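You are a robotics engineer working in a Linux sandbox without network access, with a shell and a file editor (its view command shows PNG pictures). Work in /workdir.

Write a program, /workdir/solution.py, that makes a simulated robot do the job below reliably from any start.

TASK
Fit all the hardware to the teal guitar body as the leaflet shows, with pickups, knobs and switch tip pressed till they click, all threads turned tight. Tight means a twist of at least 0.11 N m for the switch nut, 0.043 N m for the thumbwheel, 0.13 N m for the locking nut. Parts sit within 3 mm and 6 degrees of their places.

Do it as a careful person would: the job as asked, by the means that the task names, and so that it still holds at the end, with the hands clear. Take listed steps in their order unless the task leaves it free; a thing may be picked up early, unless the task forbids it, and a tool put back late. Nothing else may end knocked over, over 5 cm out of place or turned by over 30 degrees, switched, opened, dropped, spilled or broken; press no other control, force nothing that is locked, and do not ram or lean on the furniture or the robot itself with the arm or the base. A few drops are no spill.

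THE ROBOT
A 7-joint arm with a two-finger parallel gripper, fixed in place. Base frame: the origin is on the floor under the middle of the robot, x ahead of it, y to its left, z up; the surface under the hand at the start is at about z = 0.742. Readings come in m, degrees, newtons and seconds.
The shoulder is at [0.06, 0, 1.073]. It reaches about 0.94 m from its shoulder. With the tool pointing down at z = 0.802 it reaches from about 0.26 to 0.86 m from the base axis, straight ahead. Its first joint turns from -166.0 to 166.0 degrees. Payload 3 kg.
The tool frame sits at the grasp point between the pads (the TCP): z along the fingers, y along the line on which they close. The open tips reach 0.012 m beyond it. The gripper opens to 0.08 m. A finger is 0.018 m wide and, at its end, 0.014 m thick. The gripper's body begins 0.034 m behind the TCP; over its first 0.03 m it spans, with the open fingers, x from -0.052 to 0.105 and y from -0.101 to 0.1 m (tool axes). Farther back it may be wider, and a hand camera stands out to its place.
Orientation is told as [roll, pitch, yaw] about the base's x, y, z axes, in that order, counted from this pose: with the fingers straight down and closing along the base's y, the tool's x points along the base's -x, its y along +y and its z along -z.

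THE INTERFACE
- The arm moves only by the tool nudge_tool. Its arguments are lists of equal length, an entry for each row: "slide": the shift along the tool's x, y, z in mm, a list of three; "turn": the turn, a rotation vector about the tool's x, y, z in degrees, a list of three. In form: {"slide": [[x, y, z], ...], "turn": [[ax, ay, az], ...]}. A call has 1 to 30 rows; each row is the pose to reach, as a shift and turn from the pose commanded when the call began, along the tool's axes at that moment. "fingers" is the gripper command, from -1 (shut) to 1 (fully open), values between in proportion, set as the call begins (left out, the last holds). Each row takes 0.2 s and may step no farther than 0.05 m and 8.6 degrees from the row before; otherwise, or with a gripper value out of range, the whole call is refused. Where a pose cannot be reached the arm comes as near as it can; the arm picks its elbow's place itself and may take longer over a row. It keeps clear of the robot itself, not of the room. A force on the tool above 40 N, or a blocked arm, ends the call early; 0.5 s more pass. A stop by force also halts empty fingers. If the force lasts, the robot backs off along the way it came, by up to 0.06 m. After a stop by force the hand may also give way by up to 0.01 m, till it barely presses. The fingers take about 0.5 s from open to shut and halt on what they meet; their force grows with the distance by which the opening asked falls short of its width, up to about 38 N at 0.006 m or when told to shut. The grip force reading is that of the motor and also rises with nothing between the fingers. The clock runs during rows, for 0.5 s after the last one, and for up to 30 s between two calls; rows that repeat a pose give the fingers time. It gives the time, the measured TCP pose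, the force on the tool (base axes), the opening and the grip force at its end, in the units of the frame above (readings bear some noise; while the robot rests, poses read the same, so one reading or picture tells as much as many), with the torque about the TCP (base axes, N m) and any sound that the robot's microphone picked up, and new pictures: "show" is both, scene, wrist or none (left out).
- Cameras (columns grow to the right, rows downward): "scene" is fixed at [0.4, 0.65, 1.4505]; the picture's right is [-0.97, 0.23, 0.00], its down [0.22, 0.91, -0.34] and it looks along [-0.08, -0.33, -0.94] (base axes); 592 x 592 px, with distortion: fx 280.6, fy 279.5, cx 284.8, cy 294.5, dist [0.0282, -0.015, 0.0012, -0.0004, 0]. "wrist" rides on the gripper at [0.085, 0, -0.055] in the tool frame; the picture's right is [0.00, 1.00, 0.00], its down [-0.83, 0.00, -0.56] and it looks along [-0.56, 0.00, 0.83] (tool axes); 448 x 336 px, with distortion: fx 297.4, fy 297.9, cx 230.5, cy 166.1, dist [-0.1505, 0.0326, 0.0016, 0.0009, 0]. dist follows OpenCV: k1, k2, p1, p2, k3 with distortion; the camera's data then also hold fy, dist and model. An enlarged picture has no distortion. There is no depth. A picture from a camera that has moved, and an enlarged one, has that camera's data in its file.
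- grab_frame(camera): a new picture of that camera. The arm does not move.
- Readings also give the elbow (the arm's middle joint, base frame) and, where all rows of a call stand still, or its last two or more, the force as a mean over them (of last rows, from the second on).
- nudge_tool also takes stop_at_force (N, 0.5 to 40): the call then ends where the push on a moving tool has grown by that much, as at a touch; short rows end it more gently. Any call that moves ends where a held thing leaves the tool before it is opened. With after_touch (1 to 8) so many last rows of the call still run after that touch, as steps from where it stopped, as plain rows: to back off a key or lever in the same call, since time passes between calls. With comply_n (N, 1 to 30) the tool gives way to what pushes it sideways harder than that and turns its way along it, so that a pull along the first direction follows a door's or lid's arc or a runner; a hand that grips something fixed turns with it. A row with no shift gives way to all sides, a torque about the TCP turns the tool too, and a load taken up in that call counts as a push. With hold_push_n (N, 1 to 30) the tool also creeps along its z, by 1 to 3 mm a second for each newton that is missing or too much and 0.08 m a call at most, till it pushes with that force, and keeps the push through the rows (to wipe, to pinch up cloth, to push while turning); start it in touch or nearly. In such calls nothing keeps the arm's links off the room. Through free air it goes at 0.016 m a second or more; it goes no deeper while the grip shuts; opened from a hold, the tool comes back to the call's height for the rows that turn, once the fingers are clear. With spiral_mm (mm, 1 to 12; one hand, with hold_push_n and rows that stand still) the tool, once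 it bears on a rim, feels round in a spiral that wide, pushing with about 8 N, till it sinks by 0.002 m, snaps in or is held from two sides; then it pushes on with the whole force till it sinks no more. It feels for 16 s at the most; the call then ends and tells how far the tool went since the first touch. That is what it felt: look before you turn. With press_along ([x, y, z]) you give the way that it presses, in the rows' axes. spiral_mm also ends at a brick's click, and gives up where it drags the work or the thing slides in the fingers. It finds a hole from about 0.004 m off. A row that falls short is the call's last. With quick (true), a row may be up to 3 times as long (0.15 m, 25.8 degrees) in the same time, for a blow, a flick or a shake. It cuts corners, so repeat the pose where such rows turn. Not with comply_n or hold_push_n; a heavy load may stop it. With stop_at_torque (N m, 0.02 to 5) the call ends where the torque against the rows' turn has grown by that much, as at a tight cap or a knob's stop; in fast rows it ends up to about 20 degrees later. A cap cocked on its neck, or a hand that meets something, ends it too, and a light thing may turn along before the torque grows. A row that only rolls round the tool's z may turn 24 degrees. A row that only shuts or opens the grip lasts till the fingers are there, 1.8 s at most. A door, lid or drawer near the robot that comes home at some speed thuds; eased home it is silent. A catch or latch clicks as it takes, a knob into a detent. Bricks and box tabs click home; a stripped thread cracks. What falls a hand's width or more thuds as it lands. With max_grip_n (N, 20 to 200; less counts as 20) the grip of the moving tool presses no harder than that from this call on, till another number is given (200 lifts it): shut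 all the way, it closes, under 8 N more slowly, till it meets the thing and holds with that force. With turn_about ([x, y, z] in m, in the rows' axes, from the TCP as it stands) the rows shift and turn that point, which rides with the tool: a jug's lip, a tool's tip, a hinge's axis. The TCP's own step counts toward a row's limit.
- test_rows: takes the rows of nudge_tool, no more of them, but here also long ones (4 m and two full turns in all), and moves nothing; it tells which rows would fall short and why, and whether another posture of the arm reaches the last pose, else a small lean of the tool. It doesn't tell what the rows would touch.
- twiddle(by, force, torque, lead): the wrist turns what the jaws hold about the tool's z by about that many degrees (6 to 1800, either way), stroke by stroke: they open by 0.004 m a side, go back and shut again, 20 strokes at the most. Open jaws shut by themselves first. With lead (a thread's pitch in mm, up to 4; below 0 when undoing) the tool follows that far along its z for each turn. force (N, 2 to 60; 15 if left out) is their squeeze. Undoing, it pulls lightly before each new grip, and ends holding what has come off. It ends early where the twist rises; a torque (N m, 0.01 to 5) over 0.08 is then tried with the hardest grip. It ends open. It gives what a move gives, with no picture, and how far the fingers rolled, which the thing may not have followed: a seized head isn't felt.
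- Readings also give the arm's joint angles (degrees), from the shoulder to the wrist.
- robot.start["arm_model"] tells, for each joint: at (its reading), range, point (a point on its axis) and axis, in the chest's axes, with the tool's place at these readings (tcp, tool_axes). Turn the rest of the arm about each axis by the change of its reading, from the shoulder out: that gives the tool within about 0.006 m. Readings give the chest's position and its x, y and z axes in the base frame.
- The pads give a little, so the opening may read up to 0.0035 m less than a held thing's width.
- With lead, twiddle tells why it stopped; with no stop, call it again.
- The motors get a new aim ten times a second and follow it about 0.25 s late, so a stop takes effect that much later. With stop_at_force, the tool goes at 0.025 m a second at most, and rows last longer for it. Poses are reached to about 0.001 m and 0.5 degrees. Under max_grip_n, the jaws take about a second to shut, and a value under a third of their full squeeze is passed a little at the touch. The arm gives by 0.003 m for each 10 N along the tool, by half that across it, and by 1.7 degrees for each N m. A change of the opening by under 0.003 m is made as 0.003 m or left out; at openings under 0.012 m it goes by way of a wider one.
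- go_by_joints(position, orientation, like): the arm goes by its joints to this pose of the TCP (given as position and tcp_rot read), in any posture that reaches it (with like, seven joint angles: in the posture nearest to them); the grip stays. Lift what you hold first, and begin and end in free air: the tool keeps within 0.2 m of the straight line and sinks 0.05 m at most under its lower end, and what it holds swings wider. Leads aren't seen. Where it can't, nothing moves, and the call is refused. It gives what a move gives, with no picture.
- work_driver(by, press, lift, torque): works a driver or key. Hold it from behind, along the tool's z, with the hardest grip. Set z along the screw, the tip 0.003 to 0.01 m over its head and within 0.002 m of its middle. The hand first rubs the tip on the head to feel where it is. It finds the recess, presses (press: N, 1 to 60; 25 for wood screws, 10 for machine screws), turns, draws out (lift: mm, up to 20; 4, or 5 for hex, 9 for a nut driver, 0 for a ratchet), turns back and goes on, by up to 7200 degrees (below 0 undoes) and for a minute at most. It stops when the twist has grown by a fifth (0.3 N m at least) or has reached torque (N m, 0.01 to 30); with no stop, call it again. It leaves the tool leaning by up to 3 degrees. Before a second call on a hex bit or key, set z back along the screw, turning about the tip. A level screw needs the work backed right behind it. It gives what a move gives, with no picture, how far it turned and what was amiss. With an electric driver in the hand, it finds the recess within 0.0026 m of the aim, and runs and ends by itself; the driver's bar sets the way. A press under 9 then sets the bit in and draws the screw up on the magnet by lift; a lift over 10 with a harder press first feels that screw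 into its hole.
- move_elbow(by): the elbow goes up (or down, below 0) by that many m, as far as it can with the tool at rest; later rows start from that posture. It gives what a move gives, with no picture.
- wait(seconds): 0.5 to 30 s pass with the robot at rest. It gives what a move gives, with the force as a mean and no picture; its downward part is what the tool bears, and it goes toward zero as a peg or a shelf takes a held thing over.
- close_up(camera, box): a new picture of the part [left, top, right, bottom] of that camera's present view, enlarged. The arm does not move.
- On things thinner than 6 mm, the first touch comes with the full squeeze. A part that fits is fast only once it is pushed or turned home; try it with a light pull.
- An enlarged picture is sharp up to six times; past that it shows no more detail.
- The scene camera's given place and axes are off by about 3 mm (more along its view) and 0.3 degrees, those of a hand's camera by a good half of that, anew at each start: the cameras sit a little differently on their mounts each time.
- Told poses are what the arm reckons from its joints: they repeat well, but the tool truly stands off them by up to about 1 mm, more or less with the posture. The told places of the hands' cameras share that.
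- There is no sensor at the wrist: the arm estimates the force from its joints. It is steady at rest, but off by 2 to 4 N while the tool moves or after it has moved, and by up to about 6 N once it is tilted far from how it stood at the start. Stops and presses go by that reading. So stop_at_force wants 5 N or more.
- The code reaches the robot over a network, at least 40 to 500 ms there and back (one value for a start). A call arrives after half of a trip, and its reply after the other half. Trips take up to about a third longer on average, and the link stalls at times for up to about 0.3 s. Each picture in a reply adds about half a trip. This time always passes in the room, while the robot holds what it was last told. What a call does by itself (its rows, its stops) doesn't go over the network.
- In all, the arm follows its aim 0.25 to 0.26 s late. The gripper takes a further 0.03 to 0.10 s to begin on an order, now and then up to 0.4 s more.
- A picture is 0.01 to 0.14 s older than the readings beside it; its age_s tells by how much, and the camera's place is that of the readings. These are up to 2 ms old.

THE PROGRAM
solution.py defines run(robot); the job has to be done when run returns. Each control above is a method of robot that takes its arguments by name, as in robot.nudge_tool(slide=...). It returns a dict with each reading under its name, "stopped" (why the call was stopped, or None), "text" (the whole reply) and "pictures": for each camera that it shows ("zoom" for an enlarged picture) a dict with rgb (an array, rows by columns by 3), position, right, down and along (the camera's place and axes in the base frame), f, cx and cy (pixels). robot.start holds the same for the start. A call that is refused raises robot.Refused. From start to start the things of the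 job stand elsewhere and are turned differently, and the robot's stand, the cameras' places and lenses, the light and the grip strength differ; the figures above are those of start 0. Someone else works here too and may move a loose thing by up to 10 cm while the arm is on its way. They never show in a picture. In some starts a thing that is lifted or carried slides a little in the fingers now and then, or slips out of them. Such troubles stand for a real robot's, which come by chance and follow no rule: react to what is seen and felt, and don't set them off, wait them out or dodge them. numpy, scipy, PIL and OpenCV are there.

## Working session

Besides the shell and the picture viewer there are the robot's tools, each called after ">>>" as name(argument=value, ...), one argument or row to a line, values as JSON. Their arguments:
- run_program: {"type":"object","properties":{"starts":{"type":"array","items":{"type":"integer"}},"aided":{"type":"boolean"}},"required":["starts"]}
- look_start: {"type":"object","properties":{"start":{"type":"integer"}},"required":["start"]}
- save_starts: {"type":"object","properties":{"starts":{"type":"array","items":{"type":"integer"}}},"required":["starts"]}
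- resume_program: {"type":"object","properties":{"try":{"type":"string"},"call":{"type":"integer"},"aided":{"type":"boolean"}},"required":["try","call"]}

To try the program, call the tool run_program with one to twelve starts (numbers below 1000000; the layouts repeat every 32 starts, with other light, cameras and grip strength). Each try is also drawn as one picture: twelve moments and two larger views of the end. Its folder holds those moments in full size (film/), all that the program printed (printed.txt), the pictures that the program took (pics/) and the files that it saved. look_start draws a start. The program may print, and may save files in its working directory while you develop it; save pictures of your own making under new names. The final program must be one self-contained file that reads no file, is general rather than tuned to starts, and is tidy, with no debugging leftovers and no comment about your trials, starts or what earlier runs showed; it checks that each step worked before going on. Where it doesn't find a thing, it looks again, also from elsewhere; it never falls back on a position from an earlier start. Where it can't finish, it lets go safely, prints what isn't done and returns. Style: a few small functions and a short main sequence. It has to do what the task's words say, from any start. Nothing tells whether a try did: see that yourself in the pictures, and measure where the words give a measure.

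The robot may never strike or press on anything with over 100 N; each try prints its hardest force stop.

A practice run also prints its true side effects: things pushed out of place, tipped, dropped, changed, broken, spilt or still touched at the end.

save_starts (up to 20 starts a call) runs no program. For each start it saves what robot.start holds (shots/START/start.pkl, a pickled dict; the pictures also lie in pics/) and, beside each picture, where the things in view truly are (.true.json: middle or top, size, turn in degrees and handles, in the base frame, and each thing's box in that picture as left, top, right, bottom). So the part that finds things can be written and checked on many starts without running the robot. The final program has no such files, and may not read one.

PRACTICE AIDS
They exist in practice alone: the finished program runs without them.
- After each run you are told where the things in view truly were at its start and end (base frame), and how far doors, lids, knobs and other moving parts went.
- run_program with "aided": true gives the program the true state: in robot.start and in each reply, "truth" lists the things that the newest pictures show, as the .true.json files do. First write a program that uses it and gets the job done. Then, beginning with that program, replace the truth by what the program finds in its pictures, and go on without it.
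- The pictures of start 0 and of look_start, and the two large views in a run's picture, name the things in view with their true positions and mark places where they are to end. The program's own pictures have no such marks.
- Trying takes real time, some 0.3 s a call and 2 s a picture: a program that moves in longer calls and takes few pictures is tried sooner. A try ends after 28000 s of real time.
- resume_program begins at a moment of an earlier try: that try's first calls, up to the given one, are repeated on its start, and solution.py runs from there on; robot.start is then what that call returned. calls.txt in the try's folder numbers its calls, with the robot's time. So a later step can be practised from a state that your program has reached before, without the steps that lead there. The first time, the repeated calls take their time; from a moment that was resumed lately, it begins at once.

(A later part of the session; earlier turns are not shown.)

>>> run_program(
  starts=[224,226,227,228,229,230,232,233,234,237,239,240],
)

```text
start 224: the program ran to its end; ended at 1690 s after 868 calls; force stops 0; side effects: none; picture: runs/026_start224/film.png
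truly, at the start (base frame, m): small pickup ring middle [0.097, 0.592, 0.757], turned 45.0 degrees; large pickup ring middle [0.145, 0.64, 0.757], turned 45.0 degrees; switch washer middle [0.028, 0.588, 0.756], turned -45.0 degrees; bridge middle [0.706, 0.36, 0.751], turned -19.0 degrees; tailpiece middle [0.687, 0.257, 0.755], turned -135.0 degrees; spacer middle [0.47, 0.095, 0.745], turned 143.0 degrees; spacer middle [0.711, 0.288, 0.753], turned 55.0 degrees; neck pickup middle [0.189, 0.792, 0.76], turned 95.0 degrees; bridge pickup middle [0.194, 0.689, 0.761], turned 45.0 degrees; switch nut middle [0.065, 0.552, 0.758], turned -45.0 degrees; switch tip middle [0.015, 0.647, 0.745], turned 134.0 degrees; thumbwheel middle [0.554, 0.297, 0.758], turned -45.0 degrees; locking nut middle [0.578, 0.223, 0.755], turned -2.0 degrees; thumbwheel middle [0.519, 0.262, 0.758], turned -45.0 degrees; locking nut middle [0.554, 0.131, 0.755], turned 61.0 degrees; volume knob middle [0.512, 0.15, 0.755], turned 38.0 degrees
truly, at the end (base frame, m): small pickup ring middle [0.306, 0.494, 0.786], turned -45.0 degrees; large pickup ring middle [0.37, 0.43, 0.786], turned -45.0 degrees; switch washer middle [0.205, 0.47, 0.785], turned -133.0 degrees; bridge middle [0.406, 0.393, 0.798], turned -45.0 degrees; tailpiece middle [0.44, 0.359, 0.801], turned 134.0 degrees; spacer middle [0.469, 0.387, 0.789], turned -138.0 degrees; spacer middle [0.411, 0.33, 0.789], turned 24.0 degrees; neck pickup middle [0.306, 0.494, 0.781], turned 135.0 degrees; bridge pickup middle [0.37, 0.43, 0.781], turned -45.0 degrees; switch nut middle [0.206, 0.47, 0.789], turned -80.0 degrees; switch tip middle [0.206, 0.47, 0.808], turned 139.0 degrees; thumbwheel middle [0.432, 0.419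, 0.789], turned 20.0 degrees; locking nut middle [0.469, 0.387, 0.809], turned -17.0 degrees; thumbwheel middle [0.379, 0.367, 0.789], turned 24.0 degrees; locking nut middle [0.411, 0.33, 0.809], turned 136.0 degrees; volume knob middle [0.429, 0.494, 0.794], turned 35.0 degrees
All the hardware is fitted.
real 2360 cpu 125 robot 1690 calls 868

start 226: the program ran to its end; ended at 2094 s after 849 calls; force stops 0; side effects: none; picture: runs/026_start226/film.png
truly, at the start (base frame, m): small pickup ring middle [0.168, 0.521, 0.757], turned 45.0 degrees; large pickup ring middle [0.216, 0.569, 0.757], turned 45.0 degrees; switch washer middle [0.099, 0.518, 0.756], turned -45.0 degrees; bridge middle [0.698, 0.14, 0.756], turned -144.0 degrees; tailpiece middle [0.795, 0.281, 0.747], turned -138.0 degrees; spacer middle [0.641, 0.169, 0.753], turned 102.0 degrees; spacer middle [0.705, 0.156, 0.753], turned -100.0 degrees; neck pickup middle [0.257, 0.689, 0.761], turned 74.0 degrees; bridge pickup middle [0.355, 0.767, 0.753], turned 25.0 degrees; switch nut middle [0.136, 0.481, 0.758], turned -45.0 degrees; switch tip middle [0.035, 0.535, 0.745], turned -63.0 degrees; thumbwheel middle [0.625, 0.226, 0.758], turned -45.0 degrees; locking nut middle [0.633, 0.052, 0.749], turned 50.0 degrees; thumbwheel middle [0.59, 0.191, 0.758], turned -45.0 degrees; locking nut middle [0.783, 0.196, 0.748], turned 46.0 degrees; volume knob middle [0.489, 0.065, 0.747], turned -145.0 degrees
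truly, at the end (base frame, m): small pickup ring middle [0.376, 0.423, 0.786], turned -45.0 degrees; large pickup ring middle [0.439, 0.36, 0.786], turned -45.0 degrees; switch washer middle [0.276, 0.401, 0.785], turned 159.0 degrees; bridge middle [0.475, 0.323, 0.798], turned 135.0 degrees; tailpiece middle [0.51, 0.289, 0.801], turned 134.0 degrees; spacer middle [0.539, 0.318, 0.789], turned 111.0 degrees; spacer middle [0.48, 0.26, 0.789], turned 2.0 degrees; neck pickup middle [0.376, 0.424, 0.781], turned 135.0 degrees; bridge pickup middle [0.44, 0.36, 0.781], turned 135.0 degrees; switch nut middle [0.276, 0.401, 0.789], turned -50.0 degrees; switch tip middle [0.276, 0.401, 0.808], turned -60.0 degrees; thumbwheel middle [0.449, 0.298, 0.789], turned -99.0 degrees; locking nut middle [0.539, 0.318, 0.809], turned 79.0 degrees; thumbwheel middle [0.502, 0.35, 0.789], turned -110.0 degrees; locking nut middle [0.481, 0.26, 0.809], turned 117.0 degrees; volume knob middle [0.499, 0.425, 0.794], turned -170.0 degrees
All the hardware is fitted.
real 2763 cpu 114 robot 2093 calls 849

start 227: the program ran to its end; ended at 1820 s after 866 calls; force stops 0; side effects: none; picture: runs/026_start227/film.png
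truly, at the start (base frame, m): small pickup ring middle [0.063, 0.6, 0.757], turned 40.0 degrees; large pickup ring middle [0.116, 0.644, 0.757], turned 40.0 degrees; bridge middle [0.697, 0.366, 0.751], turned 156.0 degrees; tailpiece middle [0.575, 0.265, 0.759], turned 135.0 degrees; neck pickup middle [0.167, 0.795, 0.759], turned -121.0 degrees; bridge pickup middle [0.205, 0.721, 0.761], turned -52.0 degrees; thumbwheel middle [0.554, 0.297, 0.758], turned -45.0 degrees; locking nut middle [0.733, 0.447, 0.747], turned 36.0 degrees; thumbwheel middle [0.519, 0.262, 0.758], turned -45.0 degrees; locking nut middle [0.511, 0.088, 0.755], turned 112.0 degrees; volume knob middle [0.599, 0.204, 0.755], turned 73.0 degrees; tone knob middle [0.438, 0.117, 0.747], turned -149.0 degrees; volume knob middle [0.513, 0.145, 0.755], turned -138.0 degrees; tone knob middle [0.557, 0.163, 0.755], turned 123.0 degrees; parts board middle [0.125, 0.651, 0.749], turned -50.0 degrees; guitar body middle [0.36, 0.444, 0.777], turned -45.0 degrees
truly, at the end (base frame, m): small pickup ring middle [0.307, 0.495, 0.786], turned -46.0 degrees; large pickup ring middle [0.369, 0.431, 0.786], turned -45.0 degrees; switch washer middle [0.205, 0.471, 0.785], turned -141.0 degrees; bridge middle [0.404, 0.394, 0.798], turned 135.0 degrees; tailpiece middle [0.439, 0.36, 0.801], turned 134.0 degrees; spacer middle [0.468, 0.388, 0.789], turned -80.0 degrees; spacer middle [0.41, 0.331, 0.789], turned 109.0 degrees; neck pickup middle [0.306, 0.495, 0.781], turned 134.0 degrees; bridge pickup middle [0.369, 0.431, 0.781], turned -46.0 degrees; switch nut middle [0.205, 0.471, 0.789], turned -61.0 degrees; switch tip middle [0.205, 0.471, 0.809], turned 102.0 degrees; thumbwheel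 middle [0.431, 0.42, 0.789], turned 22.0 degrees; locking nut middle [0.41, 0.33, 0.809], turned -104.0 degrees; thumbwheel middle [0.378, 0.368, 0.789], turned 20.0 degrees; locking nut middle [0.468, 0.388, 0.809], turned -111.0 degrees; volume knob middle [0.429, 0.495, 0.794], turned -15.0 degrees
All the hardware is fitted.
real 2474 cpu 119 robot 1819 calls 866

start 228: the program ran to its end; ended at 2150 s after 1155 calls; force stops 0; side effects: none; picture: runs/026_start228/film.png
truly, at the start (base frame, m): small pickup ring middle [0.097, 0.592, 0.757], turned 45.0 degrees; large pickup ring middle [0.145, 0.64, 0.757], turned 45.0 degrees; bridge middle [0.697, 0.317, 0.754], turned -34.0 degrees; tailpiece middle [0.662, 0.213, 0.753], turned 69.0 degrees; spacer middle [0.711, 0.266, 0.747], turned 42.0 degrees; spacer middle [0.685, 0.399, 0.745], turned 169.0 degrees; neck pickup middle [0.277, 0.778, 0.757], turned -110.0 degrees; bridge pickup middle [0.128, 0.771, 0.753], turned -31.0 degrees; thumbwheel middle [0.554, 0.297, 0.758], turned -45.0 degrees; locking nut middle [0.584, 0.245, 0.755], turned 93.0 degrees; thumbwheel middle [0.519, 0.262, 0.758], turned -45.0 degrees; locking nut middle [0.549, 0.111, 0.747], turned -89.0 degrees; volume knob middle [0.528, 0.212, 0.755], turned -110.0 degrees; tone knob middle [0.422, 0.131, 0.747], turned 24.0 degrees; volume knob middle [0.491, 0.171, 0.755], turned 151.0 degrees; tone knob middle [0.602, 0.179, 0.755], turned 22.0 degrees
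truly, at the end (base frame, m): small pickup ring middle [0.307, 0.494, 0.786], turned -45.0 degrees; large pickup ring middle [0.371, 0.43, 0.786], turned -45.0 degrees; switch washer middle [0.207, 0.47, 0.785], turned -53.0 degrees; bridge middle [0.407, 0.394, 0.799], turned 135.0 degrees; tailpiece middle [0.441, 0.359, 0.801], turned 135.0 degrees; spacer middle [0.412, 0.33, 0.789], turned -22.0 degrees; spacer middle [0.47, 0.387, 0.789], turned 178.0 degrees; neck pickup middle [0.307, 0.494, 0.781], turned -46.0 degrees; bridge pickup middle [0.37, 0.43, 0.781], turned 135.0 degrees; switch nut middle [0.206, 0.47, 0.789], turned -56.0 degrees; switch tip middle [0.207, 0.47, 0.81], turned -94.0 degrees; thumbwheel middle [0.432, 0.42, 0.789], turned 27.0 degrees; locking nut middle [0.47, 0.388, 0.809], turned 78.0 degrees; thumbwheel middle [0.38, 0.367, 0.789], turned 38.0 degrees; locking nut middle [0.412, 0.33, 0.809], turned -118.0 degrees; volume knob middle [0.517, 0.443, 0.794], turned -105.0 degrees
All the hardware is fitted.
real 2781 cpu 205 robot 2150 calls 1155

start 229: the program ran to its end; ended at 1910 s after 981 calls; force stops 0; side effects: none; picture: runs/026_start229/film.png
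truly, at the start (base frame, m): small pickup ring middle [0.097, 0.521, 0.757], turned 45.0 degrees; large pickup ring middle [0.145, 0.569, 0.757], turned 45.0 degrees; bridge middle [0.719, 0.25, 0.752], turned 166.0 degrees; tailpiece middle [0.637, 0.196, 0.762], turned 28.0 degrees; spacer middle [0.8, 0.329, 0.745], turned -81.0 degrees; neck pickup middle [0.231, 0.778, 0.753], turned 96.0 degrees; bridge pickup middle [0.308, 0.748, 0.753], turned 120.0 degrees; switch tip middle [0.327, 0.693, 0.745], turned 126.0 degrees; locking nut middle [0.548, 0.146, 0.755], turned 129.0 degrees; thumbwheel middle [0.519, 0.191, 0.758], turned -45.0 degrees; locking nut middle [0.587, 0.123, 0.755], turned -45.0 degrees; volume knob middle [0.494, 0.141, 0.755], turned -45.0 degrees; tone knob middle [0.474, 0.089, 0.755], turned 56.0 degrees; volume knob middle [0.409, 0.079, 0.747], turned -134.0 degrees; tone knob middle [0.521, 0.017, 0.753], turned 52.0 degrees; guitar body middle [0.359, 0.373, 0.777], turned -45.0 degrees
truly, at the end (base frame, m): small pickup ring middle [0.308, 0.423, 0.786], turned -45.0 degrees; large pickup ring middle [0.37, 0.36, 0.786], turned -45.0 degrees; switch washer middle [0.207, 0.4, 0.785], turned 173.0 degrees; bridge middle [0.407, 0.323, 0.798], turned 134.0 degrees; tailpiece middle [0.441, 0.289, 0.801], turned -45.0 degrees; spacer middle [0.412, 0.26, 0.789], turned -97.0 degrees; spacer middle [0.47, 0.317, 0.789], turned -13.0 degrees; neck pickup middle [0.307, 0.424, 0.781], turned 135.0 degrees; bridge pickup middle [0.37, 0.36, 0.781], turned -45.0 degrees; switch nut middle [0.207, 0.4, 0.789], turned -55.0 degrees; switch tip middle [0.207, 0.4, 0.808], turned 58.0 degrees; thumbwheel middle [0.433, 0.349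, 0.789], turned -114.0 degrees; locking nut middle [0.412, 0.26, 0.809], turned 112.0 degrees; thumbwheel middle [0.38, 0.297, 0.789], turned 23.0 degrees; locking nut middle [0.47, 0.317, 0.809], turned -148.0 degrees; volume knob middle [0.517, 0.372, 0.794], turned 6.0 degrees
All the hardware is fitted.
real 2488 cpu 146 robot 1910 calls 981

start 230: the program ran to its end; ended at 1812 s after 881 calls; force stops 0; side effects: none; picture: runs/026_start230/film.png
truly, at the start (base frame, m): small pickup ring middle [0.493, 0.375, 0.757], turned 4.0 degrees; large pickup ring middle [0.56, 0.38, 0.757], turned 4.0 degrees; bridge middle [0.697, -0.23, 0.761], turned 0.0 degrees; tailpiece middle [0.58, -0.286, 0.758], turned -90.0 degrees; spacer middle [0.572, -0.312, 0.745], turned -155.0 degrees; spacer middle [0.603, -0.218, 0.753], turned -63.0 degrees; neck pickup middle [0.731, 0.353, 0.76], turned -82.0 degrees; bridge pickup middle [0.738, 0.413, 0.759], turned 99.0 degrees; switch nut middle [0.442, 0.366, 0.758], turned -86.0 degrees; switch tip middle [0.69, 0.455, 0.753], turned -42.0 degrees; thumbwheel middle [0.602, -0.182, 0.758], turned -90.0 degrees; locking nut middle [0.78, -0.232, 0.747], turned -65.0 degrees; thumbwheel middle [0.552, -0.182, 0.758], turned -90.0 degrees; locking nut middle [0.404, -0.216, 0.747], turned 93.0 degrees; volume knob middle [0.499, -0.2, 0.755], turned -90.0 degrees; tone knob middle [0.384, -0.266, 0.747], turned -16.0 degrees
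truly, at the end (base frame, m): small pickup ring middle [0.566, 0.135, 0.786], turned -90.0 degrees; large pickup ring middle [0.565, 0.045, 0.786], turned -90.0 degrees; switch washer middle [0.478, 0.189, 0.785], turned 77.0 degrees; bridge middle [0.565, -0.007, 0.798], turned 90.0 degrees; tailpiece middle [0.566, -0.055, 0.801], turned 90.0 degrees; spacer middle [0.524, -0.056, 0.789], turned -69.0 degrees; spacer middle [0.607, -0.055, 0.789], turned -18.0 degrees; neck pickup middle [0.566, 0.134, 0.781], turned -90.0 degrees; bridge pickup middle [0.565, 0.044, 0.781], turned -90.0 degrees; switch nut middle [0.478, 0.189, 0.789], turned -96.0 degrees; switch tip middle [0.478, 0.189, 0.808], turned 81.0 degrees; thumbwheel middle [0.528, -0.006, 0.789], turned -20.0 degrees; locking nut middle [0.606, -0.056, 0.809], turned -119.0 degrees; thumbwheel middle [0.602, -0.007, 0.789], turned -31.0 degrees; locking nut middle [0.524, -0.055, 0.809], turned -169.0 degrees; volume knob middle [0.678, -0.05, 0.794], turned -101.0 degrees
All the hardware is fitted.
real 2441 cpu 123 robot 1812 calls 881

start 232: the program ran to its end; ended at 1559 s after 802 calls; force stops 0; side effects: none; picture: runs/026_start232/film.png
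truly, at the start (base frame, m): small pickup ring middle [0.132, 0.627, 0.757], turned 45.0 degrees; large pickup ring middle [0.18, 0.675, 0.757], turned 45.0 degrees; switch washer middle [0.064, 0.624, 0.756], turned -45.0 degrees; bridge middle [0.78, 0.414, 0.746], turned 151.0 degrees; tailpiece middle [0.658, 0.332, 0.762], turned 45.0 degrees; spacer middle [0.778, 0.371, 0.745], turned -71.0 degrees; spacer middle [0.577, 0.139, 0.745], turned -120.0 degrees; neck pickup middle [0.303, 0.79, 0.76], turned -19.0 degrees; bridge pickup middle [0.24, 0.727, 0.761], turned -137.0 degrees; switch nut middle [0.1, 0.587, 0.758], turned -45.0 degrees; switch tip middle [0.135, 0.76, 0.745], turned -15.0 degrees; thumbwheel middle [0.59, 0.332, 0.758], turned -45.0 degrees; locking nut middle [0.725, 0.339, 0.755], turned 150.0 degrees; thumbwheel middle [0.554, 0.297, 0.758], turned -45.0 degrees; locking nut middle [0.625, 0.259, 0.755], turned 130.0 degrees; volume knob middle [0.482, 0.139, 0.747], turned -8.0 degrees
truly, at the end (base frame, m): small pickup ring middle [0.34, 0.531, 0.786], turned -46.0 degrees; large pickup ring middle [0.404, 0.467, 0.786], turned -45.0 degrees; switch washer middle [0.239, 0.507, 0.785], turned -112.0 degrees; bridge middle [0.44, 0.431, 0.798], turned -45.0 degrees; tailpiece middle [0.474, 0.396, 0.801], turned 135.0 degrees; spacer middle [0.503, 0.425, 0.789], turned 110.0 degrees; spacer middle [0.445, 0.367, 0.789], turned -54.0 degrees; neck pickup middle [0.34, 0.53, 0.781], turned -45.0 degrees; bridge pickup middle [0.404, 0.467, 0.781], turned 135.0 degrees; switch nut middle [0.24, 0.507, 0.789], turned -49.0 degrees; switch tip middle [0.24, 0.507, 0.809], turned -3.0 degrees; thumbwheel middle [0.466, 0.457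, 0.789], turned 15.0 degrees; locking nut middle [0.445, 0.367, 0.809], turned 69.0 degrees; thumbwheel middle [0.414, 0.404, 0.789], turned 25.0 degrees; locking nut middle [0.503, 0.425, 0.809], turned 130.0 degrees; volume knob middle [0.55, 0.48, 0.794], turned -10.0 degrees
All the hardware is fitted.
real 2166 cpu 104 robot 1559 calls 802

start 233: the program ran to its end; ended at 1574 s after 838 calls; force stops 0; side effects: none; picture: runs/026_start233/film.png
truly, at the start (base frame, m): small pickup ring middle [0.124, 0.593, 0.757], turned 39.0 degrees; large pickup ring middle [0.177, 0.635, 0.757], turned 39.0 degrees; switch washer middle [0.055, 0.597, 0.756], turned -51.0 degrees; bridge middle [0.655, 0.26, 0.761], turned 45.0 degrees; tailpiece middle [0.622, 0.226, 0.762], turned 45.0 degrees; spacer middle [0.6, 0.089, 0.745], turned -58.0 degrees; spacer middle [0.576, 0.14, 0.753], turned -74.0 degrees; neck pickup middle [0.26, 0.666, 0.761], turned -61.0 degrees; bridge pickup middle [0.222, 0.759, 0.761], turned 130.0 degrees; switch nut middle [0.087, 0.556, 0.758], turned -51.0 degrees; thumbwheel middle [0.554, 0.226, 0.758], turned -45.0 degrees; locking nut middle [0.649, 0.141, 0.747], turned -9.0 degrees; thumbwheel middle [0.519, 0.191, 0.758], turned -45.0 degrees; locking nut middle [0.556, 0.107, 0.755], turned 15.0 degrees; volume knob middle [0.494, 0.141, 0.755], turned -45.0 degrees; tone knob middle [0.427, 0.049, 0.747], turned -22.0 degrees
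truly, at the end (base frame, m): small pickup ring middle [0.305, 0.424, 0.786], turned -46.0 degrees; large pickup ring middle [0.368, 0.361, 0.786], turned -45.0 degrees; switch washer middle [0.204, 0.401, 0.785], turned -102.0 degrees; bridge middle [0.404, 0.324, 0.798], turned 135.0 degrees; tailpiece middle [0.439, 0.29, 0.801], turned 135.0 degrees; spacer middle [0.409, 0.261, 0.789], turned 27.0 degrees; spacer middle [0.468, 0.318, 0.789], turned -115.0 degrees; neck pickup middle [0.304, 0.424, 0.781], turned -46.0 degrees; bridge pickup middle [0.368, 0.36, 0.781], turned 135.0 degrees; switch nut middle [0.204, 0.401, 0.789], turned -64.0 degrees; switch tip middle [0.204, 0.401, 0.808], turned -70.0 degrees; thumbwheel middle [0.378, 0.298, 0.789], turned 23.0 degrees; locking nut middle [0.467, 0.318, 0.809], turned -23.0 degrees; thumbwheel middle [0.43, 0.35, 0.789], turned 25.0 degrees; locking nut middle [0.409, 0.261, 0.809], turned 63.0 degrees; volume knob middle [0.514, 0.373, 0.794], turned -90.0 degrees
All the hardware is fitted.
real 2244 cpu 96 robot 1574 calls 838

start 234: the program ran to its end; ended at 1665 s after 837 calls; force stops 0; side effects: none; picture: runs/026_start234/film.png
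truly, at the start (base frame, m): small pickup ring middle [0.07, 0.528, 0.757], turned 50.0 degrees; large pickup ring middle [0.114, 0.579, 0.757], turned 50.0 degrees; switch washer middle [0.002, 0.519, 0.756], turned -40.0 degrees; bridge middle [0.698, 0.262, 0.751], turned -121.0 degrees; tailpiece middle [0.622, 0.226, 0.762], turned 45.0 degrees; spacer middle [0.69, 0.184, 0.745], turned -176.0 degrees; spacer middle [0.493, 0.069, 0.753], turned -105.0 degrees; neck pickup middle [0.182, 0.669, 0.761], turned 164.0 degrees; bridge pickup middle [0.302, 0.748, 0.753], turned 84.0 degrees; thumbwheel middle [0.554, 0.226, 0.758], turned -45.0 degrees; locking nut middle [0.561, 0.072, 0.755], turned -24.0 degrees; thumbwheel middle [0.519, 0.191, 0.758], turned -45.0 degrees; locking nut middle [0.699, 0.358, 0.747], turned 114.0 degrees; volume knob middle [0.44, 0.049, 0.747], turned -171.0 degrees; tone knob middle [0.455, 0.101, 0.755], turned -45.0 degrees; volume knob middle [0.508, 0.134, 0.755], turned 159.0 degrees
truly, at the end (base frame, m): small pickup ring middle [0.305, 0.422, 0.786], turned -45.0 degrees; large pickup ring middle [0.368, 0.358, 0.786], turned -46.0 degrees; switch washer middle [0.204, 0.399, 0.785], turned -78.0 degrees; bridge middle [0.404, 0.321, 0.798], turned -45.0 degrees; tailpiece middle [0.439, 0.287, 0.801], turned 134.0 degrees; spacer middle [0.409, 0.258, 0.789], turned -68.0 degrees; spacer middle [0.468, 0.315, 0.789], turned -110.0 degrees; neck pickup middle [0.306, 0.422, 0.781], turned 134.0 degrees; bridge pickup middle [0.369, 0.358, 0.781], turned 135.0 degrees; switch nut middle [0.205, 0.399, 0.789], turned -49.0 degrees; switch tip middle [0.205, 0.399, 0.808], turned -58.0 degrees; thumbwheel middle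 [0.431, 0.347, 0.789], turned 10.0 degrees; locking nut middle [0.41, 0.258, 0.809], turned -118.0 degrees; thumbwheel middle [0.378, 0.296, 0.789], turned 19.0 degrees; locking nut middle [0.468, 0.315, 0.809], turned -33.0 degrees; volume knob middle [0.515, 0.37, 0.794], turned -76.0 degrees
All the hardware is fitted.
real 2358 cpu 102 robot 1665 calls 837

start 237: the program ran to its end; ended at 1650 s after 827 calls; force stops 0; side effects: none; picture: runs/026_start237/film.png
truly, at the start (base frame, m): small pickup ring middle [0.097, 0.592, 0.757], turned 45.0 degrees; large pickup ring middle [0.145, 0.64, 0.757], turned 45.0 degrees; switch washer middle [0.028, 0.588, 0.756], turned -45.0 degrees; bridge middle [0.58, 0.127, 0.752], turned -128.0 degrees; tailpiece middle [0.739, 0.324, 0.752], turned -56.0 degrees; spacer middle [0.455, 0.091, 0.745], turned 84.0 degrees; spacer middle [0.509, 0.092, 0.753], turned -20.0 degrees; neck pickup middle [0.184, 0.822, 0.753], turned 143.0 degrees; bridge pickup middle [0.277, 0.738, 0.761], turned 100.0 degrees; thumbwheel middle [0.554, 0.297, 0.758], turned -45.0 degrees; locking nut middle [0.648, 0.313, 0.755], turned -42.0 degrees; thumbwheel middle [0.519, 0.262, 0.758], turned -45.0 degrees; locking nut middle [0.711, 0.412, 0.747], turned 38.0 degrees; volume knob middle [0.404, 0.154, 0.747], turned -47.0 degrees; tone knob middle [0.573, 0.24, 0.755], turned -77.0 degrees; volume knob middle [0.497, 0.129, 0.755], turned -45.0 degrees
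truly, at the end (base frame, m): small pickup ring middle [0.306, 0.495, 0.786], turned -45.0 degrees; large pickup ring middle [0.369, 0.431, 0.786], turned -44.0 degrees; switch washer middle [0.205, 0.47, 0.785], turned -122.0 degrees; bridge middle [0.405, 0.395, 0.798], turned -45.0 degrees; tailpiece middle [0.439, 0.359, 0.801], turned -46.0 degrees; spacer middle [0.469, 0.389, 0.789], turned 110.0 degrees; spacer middle [0.41, 0.331, 0.789], turned 64.0 degrees; neck pickup middle [0.306, 0.494, 0.781], turned 135.0 degrees; bridge pickup middle [0.369, 0.43, 0.781], turned 135.0 degrees; switch nut middle [0.205, 0.47, 0.789], turned -53.0 degrees; switch tip middle [0.205, 0.471, 0.809], turned -57.0 degrees; thumbwheel middle [0.431, 0.42, 0.789], turned -122.0 degrees; locking nut middle [0.41, 0.33, 0.809], turned -58.0 degrees; thumbwheel middle [0.379, 0.368, 0.789], turned -112.0 degrees; locking nut middle [0.469, 0.388, 0.809], turned 86.0 degrees; volume knob middle [0.429, 0.495, 0.794], turned 17.0 degrees
All the hardware is fitted.
real 2284 cpu 107 robot 1650 calls 827

start 239: the program ran to its end; ended at 1856 s after 884 calls; force stops 0; side effects: none; picture: runs/026_start239/film.png
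truly, at the start (base frame, m): small pickup ring middle [0.132, 0.627, 0.757], turned 45.0 degrees; large pickup ring middle [0.18, 0.675, 0.757], turned 45.0 degrees; switch washer middle [0.064, 0.624, 0.756], turned -45.0 degrees; bridge middle [0.691, 0.366, 0.761], turned 45.0 degrees; tailpiece middle [0.658, 0.332, 0.762], turned 45.0 degrees; spacer middle [0.624, 0.185, 0.747], turned -132.0 degrees; neck pickup middle [0.178, 0.814, 0.753], turned 164.0 degrees; bridge pickup middle [0.281, 0.743, 0.761], turned -28.0 degrees; switch nut middle [0.1, 0.587, 0.758], turned -45.0 degrees; switch tip middle [0.055, 0.559, 0.745], turned 9.0 degrees; thumbwheel middle [0.59, 0.332, 0.758], turned -45.0 degrees; locking nut middle [0.754, 0.441, 0.747], turned -141.0 degrees; thumbwheel middle [0.554, 0.297, 0.758], turned -45.0 degrees; locking nut middle [0.713, 0.43, 0.747], turned -117.0 degrees; volume knob middle [0.647, 0.215, 0.753], turned -47.0 degrees; tone knob middle [0.455, 0.175, 0.747], turned 90.0 degrees
truly, at the end (base frame, m): small pickup ring middle [0.341, 0.53, 0.786], turned 134.0 degrees; large pickup ring middle [0.405, 0.466, 0.786], turned -45.0 degrees; switch washer middle [0.242, 0.508, 0.785], turned -106.0 degrees; bridge middle [0.44, 0.43, 0.798], turned -45.0 degrees; tailpiece middle [0.475, 0.395, 0.801], turned 134.0 degrees; spacer middle [0.504, 0.424, 0.789], turned 11.0 degrees; spacer middle [0.446, 0.366, 0.789], turned 157.0 degrees; neck pickup middle [0.342, 0.53, 0.781], turned -46.0 degrees; bridge pickup middle [0.405, 0.466, 0.781], turned -45.0 degrees; switch nut middle [0.241, 0.507, 0.789], turned -58.0 degrees; switch tip middle [0.241, 0.507, 0.809], turned -60.0 degrees; thumbwheel middle [0.414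, 0.404, 0.789], turned -122.0 degrees; locking nut middle [0.446, 0.366, 0.809], turned 77.0 degrees; thumbwheel middle [0.467, 0.456, 0.789], turned 25.0 degrees; locking nut middle [0.504, 0.424, 0.809], turned -87.0 degrees; volume knob middle [0.465, 0.531, 0.794], turned 24.0 degrees
All the hardware is fitted.
real 2485 cpu 105 robot 1856 calls 884

start 240: the program ran to its end; ended at 2318 s after 991 calls; force stops 0; side effects: none; picture: runs/026_start240/film.png
truly, at the start (base frame, m): small pickup ring middle [0.062, 0.627, 0.757], turned 45.0 degrees; large pickup ring middle [0.11, 0.675, 0.757], turned 45.0 degrees; switch washer middle [-0.007, 0.624, 0.756], turned -45.0 degrees; bridge middle [0.535, 0.235, 0.754], turned 12.0 degrees; tailpiece middle [0.587, 0.332, 0.762], turned 45.0 degrees; spacer middle [0.451, 0.197, 0.753], turned 25.0 degrees; spacer middle [0.633, 0.439, 0.745], turned 6.0 degrees; neck pickup middle [0.23, 0.828, 0.757], turned -23.0 degrees; bridge pickup middle [0.121, 0.818, 0.758], turned -136.0 degrees; switch nut middle [0.03, 0.587, 0.758], turned -45.0 degrees; switch tip middle [0.039, 0.506, 0.745], turned 163.0 degrees; thumbwheel middle [0.519, 0.332, 0.758], turned -45.0 degrees; locking nut middle [0.566, 0.285, 0.755], turned 18.0 degrees; thumbwheel middle [0.484, 0.297, 0.758], turned -45.0 degrees; locking nut middle [0.423, 0.12, 0.747], turned 85.0 degrees; volume knob middle [0.745, 0.429, 0.747], turned -130.0 degrees
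truly, at the end (base frame, m): small pickup ring middle [0.271, 0.53, 0.786], turned -45.0 degrees; large pickup ring middle [0.335, 0.466, 0.786], turned 134.0 degrees; switch washer middle [0.171, 0.506, 0.785], turned -20.0 degrees; bridge middle [0.371, 0.43, 0.798], turned -45.0 degrees; tailpiece middle [0.405, 0.395, 0.801], turned 135.0 degrees; spacer middle [0.434, 0.424, 0.789], turned -21.0 degrees; spacer middle [0.376, 0.366, 0.789], turned 18.0 degrees; neck pickup middle [0.271, 0.53, 0.781], turned 135.0 degrees; bridge pickup middle [0.335, 0.466, 0.781], turned 135.0 degrees; switch nut middle [0.171, 0.506, 0.789], turned -4.0 degrees; switch tip middle [0.171, 0.506, 0.809], turned -54.0 degrees; thumbwheel middle [0.397, 0.456, 0.789], turned 21.0 degrees; locking nut middle [0.434, 0.424, 0.809], turned 5.0 degrees; thumbwheel middle [0.344, 0.403, 0.789], turned 41.0 degrees; locking nut middle [0.376, 0.366, 0.809], turned 166.0 degrees; volume knob middle [0.394, 0.531, 0.794], turned -33.0 degrees
All the hardware is fitted.
real 2791 cpu 138 robot 2318 calls 991
```

```bash
cd /workdir; for d in runs/026_start*; do echo == $d snaps $(grep -c "heard.*snap" $d/log.txt); grep -nE "TROUBLE|heard.*(pop|thud|crack)|screw -> False|left the tool|lower -> False|finish -> False|REFUSED|drag|topple|MISSED|40 N" $d/log.txt | cut -c1-170 | head -30; done
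```

```text
== runs/026_start224 snaps 7
155:  1098  529   lower -> False w 29.4 part at [-72.5   1.   23.5] tilt 10 yaw -1 place [-73.1  -0.1   0.3] aim [-0.  -0.7]
== runs/026_start226 snaps 7
== runs/026_start227 snaps 7
105:   814  361   drag [260.2 268.1 -36.6] tilt 1 yaw 3
106:   814  361    plan_drag -> cost 65 pull [45.  0.  0.]
110:   846  369   drag -> [304.8 267.3 -36.6] tilt 1 yaw 3
== runs/026_start228 snaps 7
128:   894  437   stop stopped in row 3: the held thing left the tool; the commanded pose is  at [327.1 149.2  13.5]
183:  1192  608   drag [-281.   274.8  -31.1] tilt 1 yaw 122
184:  1192  608    plan_drag -> cost 108 pull [-49.5 -49.5   0. ]
188:  1225  617   drag -> [-329.8  225.8  -31.1] tilt 1 yaw 122
== runs/026_start229 snaps 7
65:   496  247   drag [248.1 264.9 -38.9] tilt 0 yaw -26
66:   496  247    plan_drag -> cost 45 pull [ 39.  -22.5   0. ]
70:   525  256   drag -> [287.4 242.3 -38.9] tilt 0 yaw -26
147:  1005  480   stop stopped in row 14: the held thing left the tool; the commanded pose is at [21.6 -8.1 85. ]
148:  1005  480   travel -> MISSED [16.8 -1.  44.3] at [21.6 -8.1 85. ] joints [20.5, 9.1, 27.0, 143.5, -8.6, 28.9, 16.6]
149:  1005  480   lower -> False w 0.0 empty place [16.8 -1.1  0.3] aim [0. 0.]
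251:  1505  748   drag [-248.3  205.1  -38.5] tilt 90 yaw 82
252:  1505  748    plan_drag -> cost 14 pull [-22.5 -39.    0. ]
256:  1530  755   drag -> [-271.   164.9  -38.5] tilt 90 yaw 82
== runs/026_start230 snaps 7
159:  1098  502   stop stopped in row 5: the held thing left the tool; the commanded pose is  at [ 16.4 -61.2  57.7]
160:  1098  502   travel -> MISSED [-74.3  -0.7  44.1] at [ 16.4 -61.2  57.7] joints [-6.4, 10.2, 11.2, 147.2, -5.7, 23.0, 65.5]
161:  1098  502   lower -> False w 0.0 empty place [-74.3  -0.6   0.3] aim [0. 0.]
171:  1178  546   topple 
== runs/026_start232 snaps 7
== runs/026_start233 snaps 7
71:   507  262   lower -> False w 17.5 part at [115.1  -0.1  52.8] tilt 5 yaw 179 place [115.3  -0.6   0.7] aim [0. 0.]
== runs/026_start234 snaps 7
== runs/026_start237 snaps 7
== runs/026_start239 snaps 7
68:   554  259   lower -> False w 13.3 part at [116.7 -37.5  43.7] tilt 5 yaw -169 place [116.1 -42.4   0.6] aim [0. 0.]
201:  1299  605   lower -> False w 42.8 part at [-73.8  -2.2  19.9] tilt 12 yaw -0 place [-74.1  -1.    0.9] aim [-0.  -0.7]
== runs/026_start240 snaps 7
112:  1002  395   screw -> False
114:  1013  400   finish -> False
205:  1575  641   stop stopped in row 8: the held thing left the tool; the commanded pose is  at [-143.6   -7.3   54.6]
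206:  1575  641   travel -> MISSED [16.2 -1.7 36.9] at [-143.6   -7.3   54.6] joints [55.1, 29.6, 19.5, 117.0, -15.8, 35.7, -6.4]
207:  1575  641   lower -> False w 0.0 empty place [16.2 -1.5  0. ] aim [0. 0.]
```

```bash
cd /workdir; for d in runs/026_start*; do echo == $d; grep -E "twiddle" $d/log.txt | sed -E 's/^ *[0-9]+ +[0-9]+ +twiddle //' | cut -c1-110 | sed -E 's/ 0\.[0-9]+$//' | sort | uniq -c; done
```

```text
== runs/026_start224
      1 
      5 the twist at the wrist rose to the torque asked for
== runs/026_start226
      2 
      5 the twist at the wrist rose to the torque asked for
== runs/026_start227
      1 
      5 the twist at the wrist rose to the torque asked for
== runs/026_start228
      5 the twist at the wrist rose to the torque asked for
== runs/026_start229
      5 the twist at the wrist rose to the torque asked for
== runs/026_start230
      5 the twist at the wrist rose to the torque asked for
== runs/026_start232
      5 the twist at the wrist rose to the torque asked for
== runs/026_start233
      5 the twist at the wrist rose to the torque asked for
== runs/026_start234
      5 the twist at the wrist rose to the torque asked for
== runs/026_start237
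      2 
      5 the twist at the wrist rose to the torque asked for
== runs/026_start239
      1 
      5 the twist at the wrist rose to the torque asked for
== runs/026_start240
      3 
      5 the twist at the wrist rose to the torque asked for
```

```bash
cd /workdir; grep -n -A16 "==== switch tip" runs/026_start228/log.txt | cut -c1-230; echo; sed -n 98,135p runs/026_start240/log.txt | cut -c1-230; ls runs/026_start240 | grep -v "^o"; for d in runs/026_start*; do grep -E "inspect -> switch tip" $d/log.txt | tail -1 | cut -c1-150; done
```

```text
277:  1829  956  assemble ==== switch tip (-128.8, -88, 0)
278-  1834  960   measure_seat -> (-128.8, -88, 0) off [ 0.7 -1.5  0.5] yaw 0.0 [0.54]
279-  1847  966   inspect -> switch tip True score 0.56 [0.64, 0.16, 0.08, 0.08, 0.73, 0.0] [-228.6 -173.4  -38.5] tilt 90 yaw -103 [no truth]
280-  1847  966   plan_grasp -> cost 127 lean 10 yaw 167 open 18 [ 3.   0.  10.2] axis [ -0. -88.   0.] depths [0.7 0.7 1.6] reach -5
281-  1864  969   unwind [38.3, 10.0, 11.2, 128.2, -2.9, 42.3, 1.9] [42.9, 9.9, 6.6, 128.2, -1.7, 42.3, 1.0]
282-  1876  977   pick -> True shut 9.4 w 9.4 part at [-227.9 -173.4   -4.3] tilt 90 yaw -103
283-  1876  977   set_down 
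284-  1878  979    measure_load -> [ 3.1 -0.1 11.4] axis [  0.8 -87.9   0. ] was [ 3.2 -0.  11.3] w 9.4 [0.53, 0.54, 0.4, 0.55, 0.34] [no truth]
285-  1882  981    stop touch at [  61.1 -101.1   15.9]
286-  1890  987   inspect -> switch tip True score 0.60 [0.29, 0.29, 0.08, 0.24, 0.0, 0.0] [ 78.3 -96.4   5.6] tilt 90 yaw -80 [no truth]
287-  1890  987   plan_grasp -> cost 44 lean 26 yaw 10 open 18 [-3.   0.  10.2] axis [-0. 64.  0.] depths [0. 0. 0.] reach -55
288-  1900  992   pick -> True shut 9.4 w 9.4 part at [ 78.7 -96.4  40.7] tilt 90 yaw -80
289-  1900  992   set_down 
290-  1906  994    measure_load -> [-2.9 -0.   9.6] axis [ 0.7 63.6  0. ] was [-3.6 -0.   9.9] w 9.4 [0.56, 0.42, 0.56, 0.38, 0.3] [no truth]
291-  1909  996    stop touch at [  81.  -102.8   15.6]
292-  1918 1002   inspect -> switch tip True score 0.57 [0.71, 0.24, 0.18, 0.24, 0.0, 0.0] [  75.5 -101.5    9.2] tilt 0 yaw -31 [no truth]
293-  1918 1002   plan_grasp -> cost 2 lean 0 yaw 94 open 16 [ 0.  0. 11.] axis [0. 0. 0.] depths [0. 0. 0.] reach -14

   832  343   set_down 
   835  345    measure_load -> [ 0.  -0.1 13.1] axis [ 3.9 -0.5  0. ] was [ 0.2 -0.  12.8] w 16.8 [0.46, 0.28, 0.33, 0.28, 0.33] [no truth]
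   840  347    stop touch at [ 72.2 -99.1  20. ]
   849  353   inspect -> locking nut True score 0.43 [0.54, 0.42, 0.38, 0.43, 0.0, 0.0] [ 72.4 -99.5   6.8] tilt 0 yaw 47 [no truth]
   849  353   plan_grasp -> cost 2 lean 0 yaw 93 open 25 [ 0.  0. 13.] axis [-0. -0.  0.] depths [0. 0. 0.] reach -15
   860  358   pick -> True shut 16.8 w 16.8 part at [  72.  -100.1   42.3] tilt 0 yaw 47
   863  361   measure_load -> [ 1.  -0.  12.6] axis [-0.2  0.1  0. ] was [ 0.9 -0.  12.4] w 16.8 [0.38, 0.25, 0.26, 0.25, 0.25] [no truth]
   869  364   stop touch at [116.3 -40.3  47.3]
   870  365   stop touch at [115.4 -41.5  42.4]
   870  365   lower -> True w 16.8 part at [115.4 -42.4  29.9] tilt 0 yaw 47 place [115.8 -41.6  -0. ] aim [0. 0.]
   872  366   screw from 31.4
   975  391    twiddle  0.8226
   988  393    twiddle  0.8230
  1002  395    twiddle  0.8223
  1002  395   screw -> False
  1013  400   inspect -> locking nut False score 0.30 [0.25, 0.2, 0.13, 0.22, 0.17, 0.25] [115.8 -41.6  31.4] tilt 0 yaw 0 [no truth]
  1013  400   finish -> False
  1013  400   survey [116. -42.] ('locking nut',)
  1038  417    unwind [-4.6, 19.5, 60.4, 127.3, -23.8, 45.6, 16.9] [51.2, 9.6, 3.8, 128.3, -0.9, 42.1, 0.8]
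  1042  422   survey -> cpu 87 clutter 19790 tone knob 0.77 [ 262 -178  -36] 1; locking nut 0.45 [ 91 -23   7] 2; bridge pickup 0.30 [191 111 -27] 89; bridge pickup 0.30 [ 17  -1 -12] 0; neck pickup 0.22 [231 117 -26] 90; tone kno
  1071  426   inspect -> locking nut True score 0.50 [0.6, 0.28, 0.19, 0.3, 0.0, 0.61] [ 90.7 -23.3   7.2] tilt 180 yaw 169 [no truth]
  1071  426   plan_grasp -> cost 118 lean 44 yaw 182 open 25 [-3.   0.  10.2] axis [  0. 136.   0.] depths [0.  0.  7.7] reach -52
  1084  431   pick -> True shut 16.8 w 16.8 part at [ 90.6 -23.6  42.4] tilt 179 yaw 169
  1084  431   set_down 
  1088  433    measure_load -> [-2.5  0.  10.1] axis [  1.  135.9   0. ] was [-2.4  0.  10.2] w 16.8 [0.67, 0.67, 0.52, 0.4, 0.36] [no truth]
  1093  435    stop touch at [  80.6 -101.4   14.9]
  1102  439   unwind [16.2, 12.2, 38.9, 128.3, -11.4, 42.5, 8.1] [52.0, 9.6, 2.9, 128.3, -0.6, 42.4, 0.4]
  1115  445   inspect -> locking nut True score 0.41 [0.52, 0.42, 0.36, 0.42, 0.85, 0.0] [  71.2 -101.4    8.7] tilt 87 yaw 88 [no truth]
  1115  445   plan_grasp -> cost 37 lean 31 yaw 166 open 25 [0. 0. 9.] axis [ 0. 56.  0.] depths [0. 0. 0.] reach -69
  1131  450   pick -> True shut 16.8 w 16.8 part at [  71.3 -101.6   43.5] tilt 87 yaw 88
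  1131  450   set_down 
  1134  452    measure_load -> [ 0.5 -0.   9.7] axis [-0.6 56.5  0. ] was [0.1 0.  9.6] w 16.8 [0.55, 0.35, 0.41, 0.27, 0.32] [no truth]
  1139  454    stop touch at [  78.1 -102.3   15. ]
  1148  458   unwind [21.3, 11.3, 33.6, 128.5, -8.9, 42.2, 6.2] [51.0, 9.7, 3.9, 128.2, -0.7, 42.3, 0.5]
  1157  462   inspect -> locking nut True score 0.44 [0.54, 0.42, 0.38, 0.42, 0.0, 0.0] [  72.2 -100.3    6.7] tilt 1 yaw -14 [no truth]
  1157  462   plan_grasp -> cost 3 lean 1 yaw 93 open 25 [ 0.  0. 13.] axis [-0. -0.  0.] depths [0. 0. 0.] reach -12
  1168  467   pick -> True shut 16.8 w 16.8 part at [  71.5 -100.9   41.6] tilt 1 yaw -14
  1171  470   measure_load -> [ 0.3  0.  12.3] axis [-0.4  0.8  0. ] was [ 0.6 -0.  12.5] w 16.8 [0.42, 0.26, 0.42, 0.26, 0.42] [no truth]
calls.txt
film
film.png
log.txt
pics
printed.txt
shots.pkl
solution.py
  1489  741   inspect -> switch tip True score 0.59 [0.74, 0.21, 0.13, 0.19, 0.0, 0.0] [-127.3  -88.8   25.4] tilt 2 yaw 165 [no truth]
  1847  725   inspect -> switch tip True score 0.59 [0.72, 0.08, 0.16, 0.21, 0.0, 0.0] [-129.4  -88.2   25.6] tilt 1 yaw 19 [no truth]
  1588  734   inspect -> switch tip True score 0.60 [0.73, 0.25, 0.16, 0.24, 0.0, 0.0] [-129.   -89.2   25.2] tilt 1 yaw -13 [no truth]
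  1943 1022   inspect -> switch tip True score 0.63 [0.74, 0.74, 0.59, 0.71, 0.0, 0.0] [-128.2  -89.3   26.8] tilt 2 yaw 8 [no truth]
  1689  844   inspect -> switch tip True score 0.59 [0.73, 0.24, 0.16, 0.18, 0.0, 0.0] [-127.8  -88.1   25.2] tilt 0 yaw -13 [no truth]
  1583  749   inspect -> switch tip True score 0.58 [0.7, 0.24, 0.12, 0.2, 0.0, 0.0] [-128.6  -89.5   25.6] tilt 0 yaw -34 [no truth]
  1377  692   inspect -> switch tip True score 0.59 [0.72, 0.21, 0.15, 0.23, 0.0, 0.0] [-128.8  -89.5   25. ] tilt 1 yaw -27 [no truth]
  1331  689   inspect -> switch tip True score 0.64 [0.72, 0.72, 0.54, 0.68, 0.0, 0.0] [-129.3  -90.    25.5] tilt 0 yaw 20 [no truth]
  1419  694   inspect -> switch tip True score 0.66 [0.72, 0.72, 0.55, 0.69, 0.0, 0.0] [-128.   -90.    25.5] tilt 0 yaw -25 [no truth]
  1407  671   inspect -> switch tip True score 0.60 [0.74, 0.25, 0.1, 0.09, 0.0, 0.0] [-128.3  -88.7   25.3] tilt 3 yaw 23 [no truth]
  1631  760   inspect -> switch tip True score 0.62 [0.73, 0.73, 0.6, 0.69, 0.0, 0.0] [-128.5  -88.4   25.5] tilt 3 yaw -8 [no truth]
  2024  842   inspect -> switch tip True score 0.61 [0.73, 0.73, 0.6, 0.7, 0.0, 0.0] [-127.7  -88.9   24.4] tilt 1 yaw 6 [no truth]
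```

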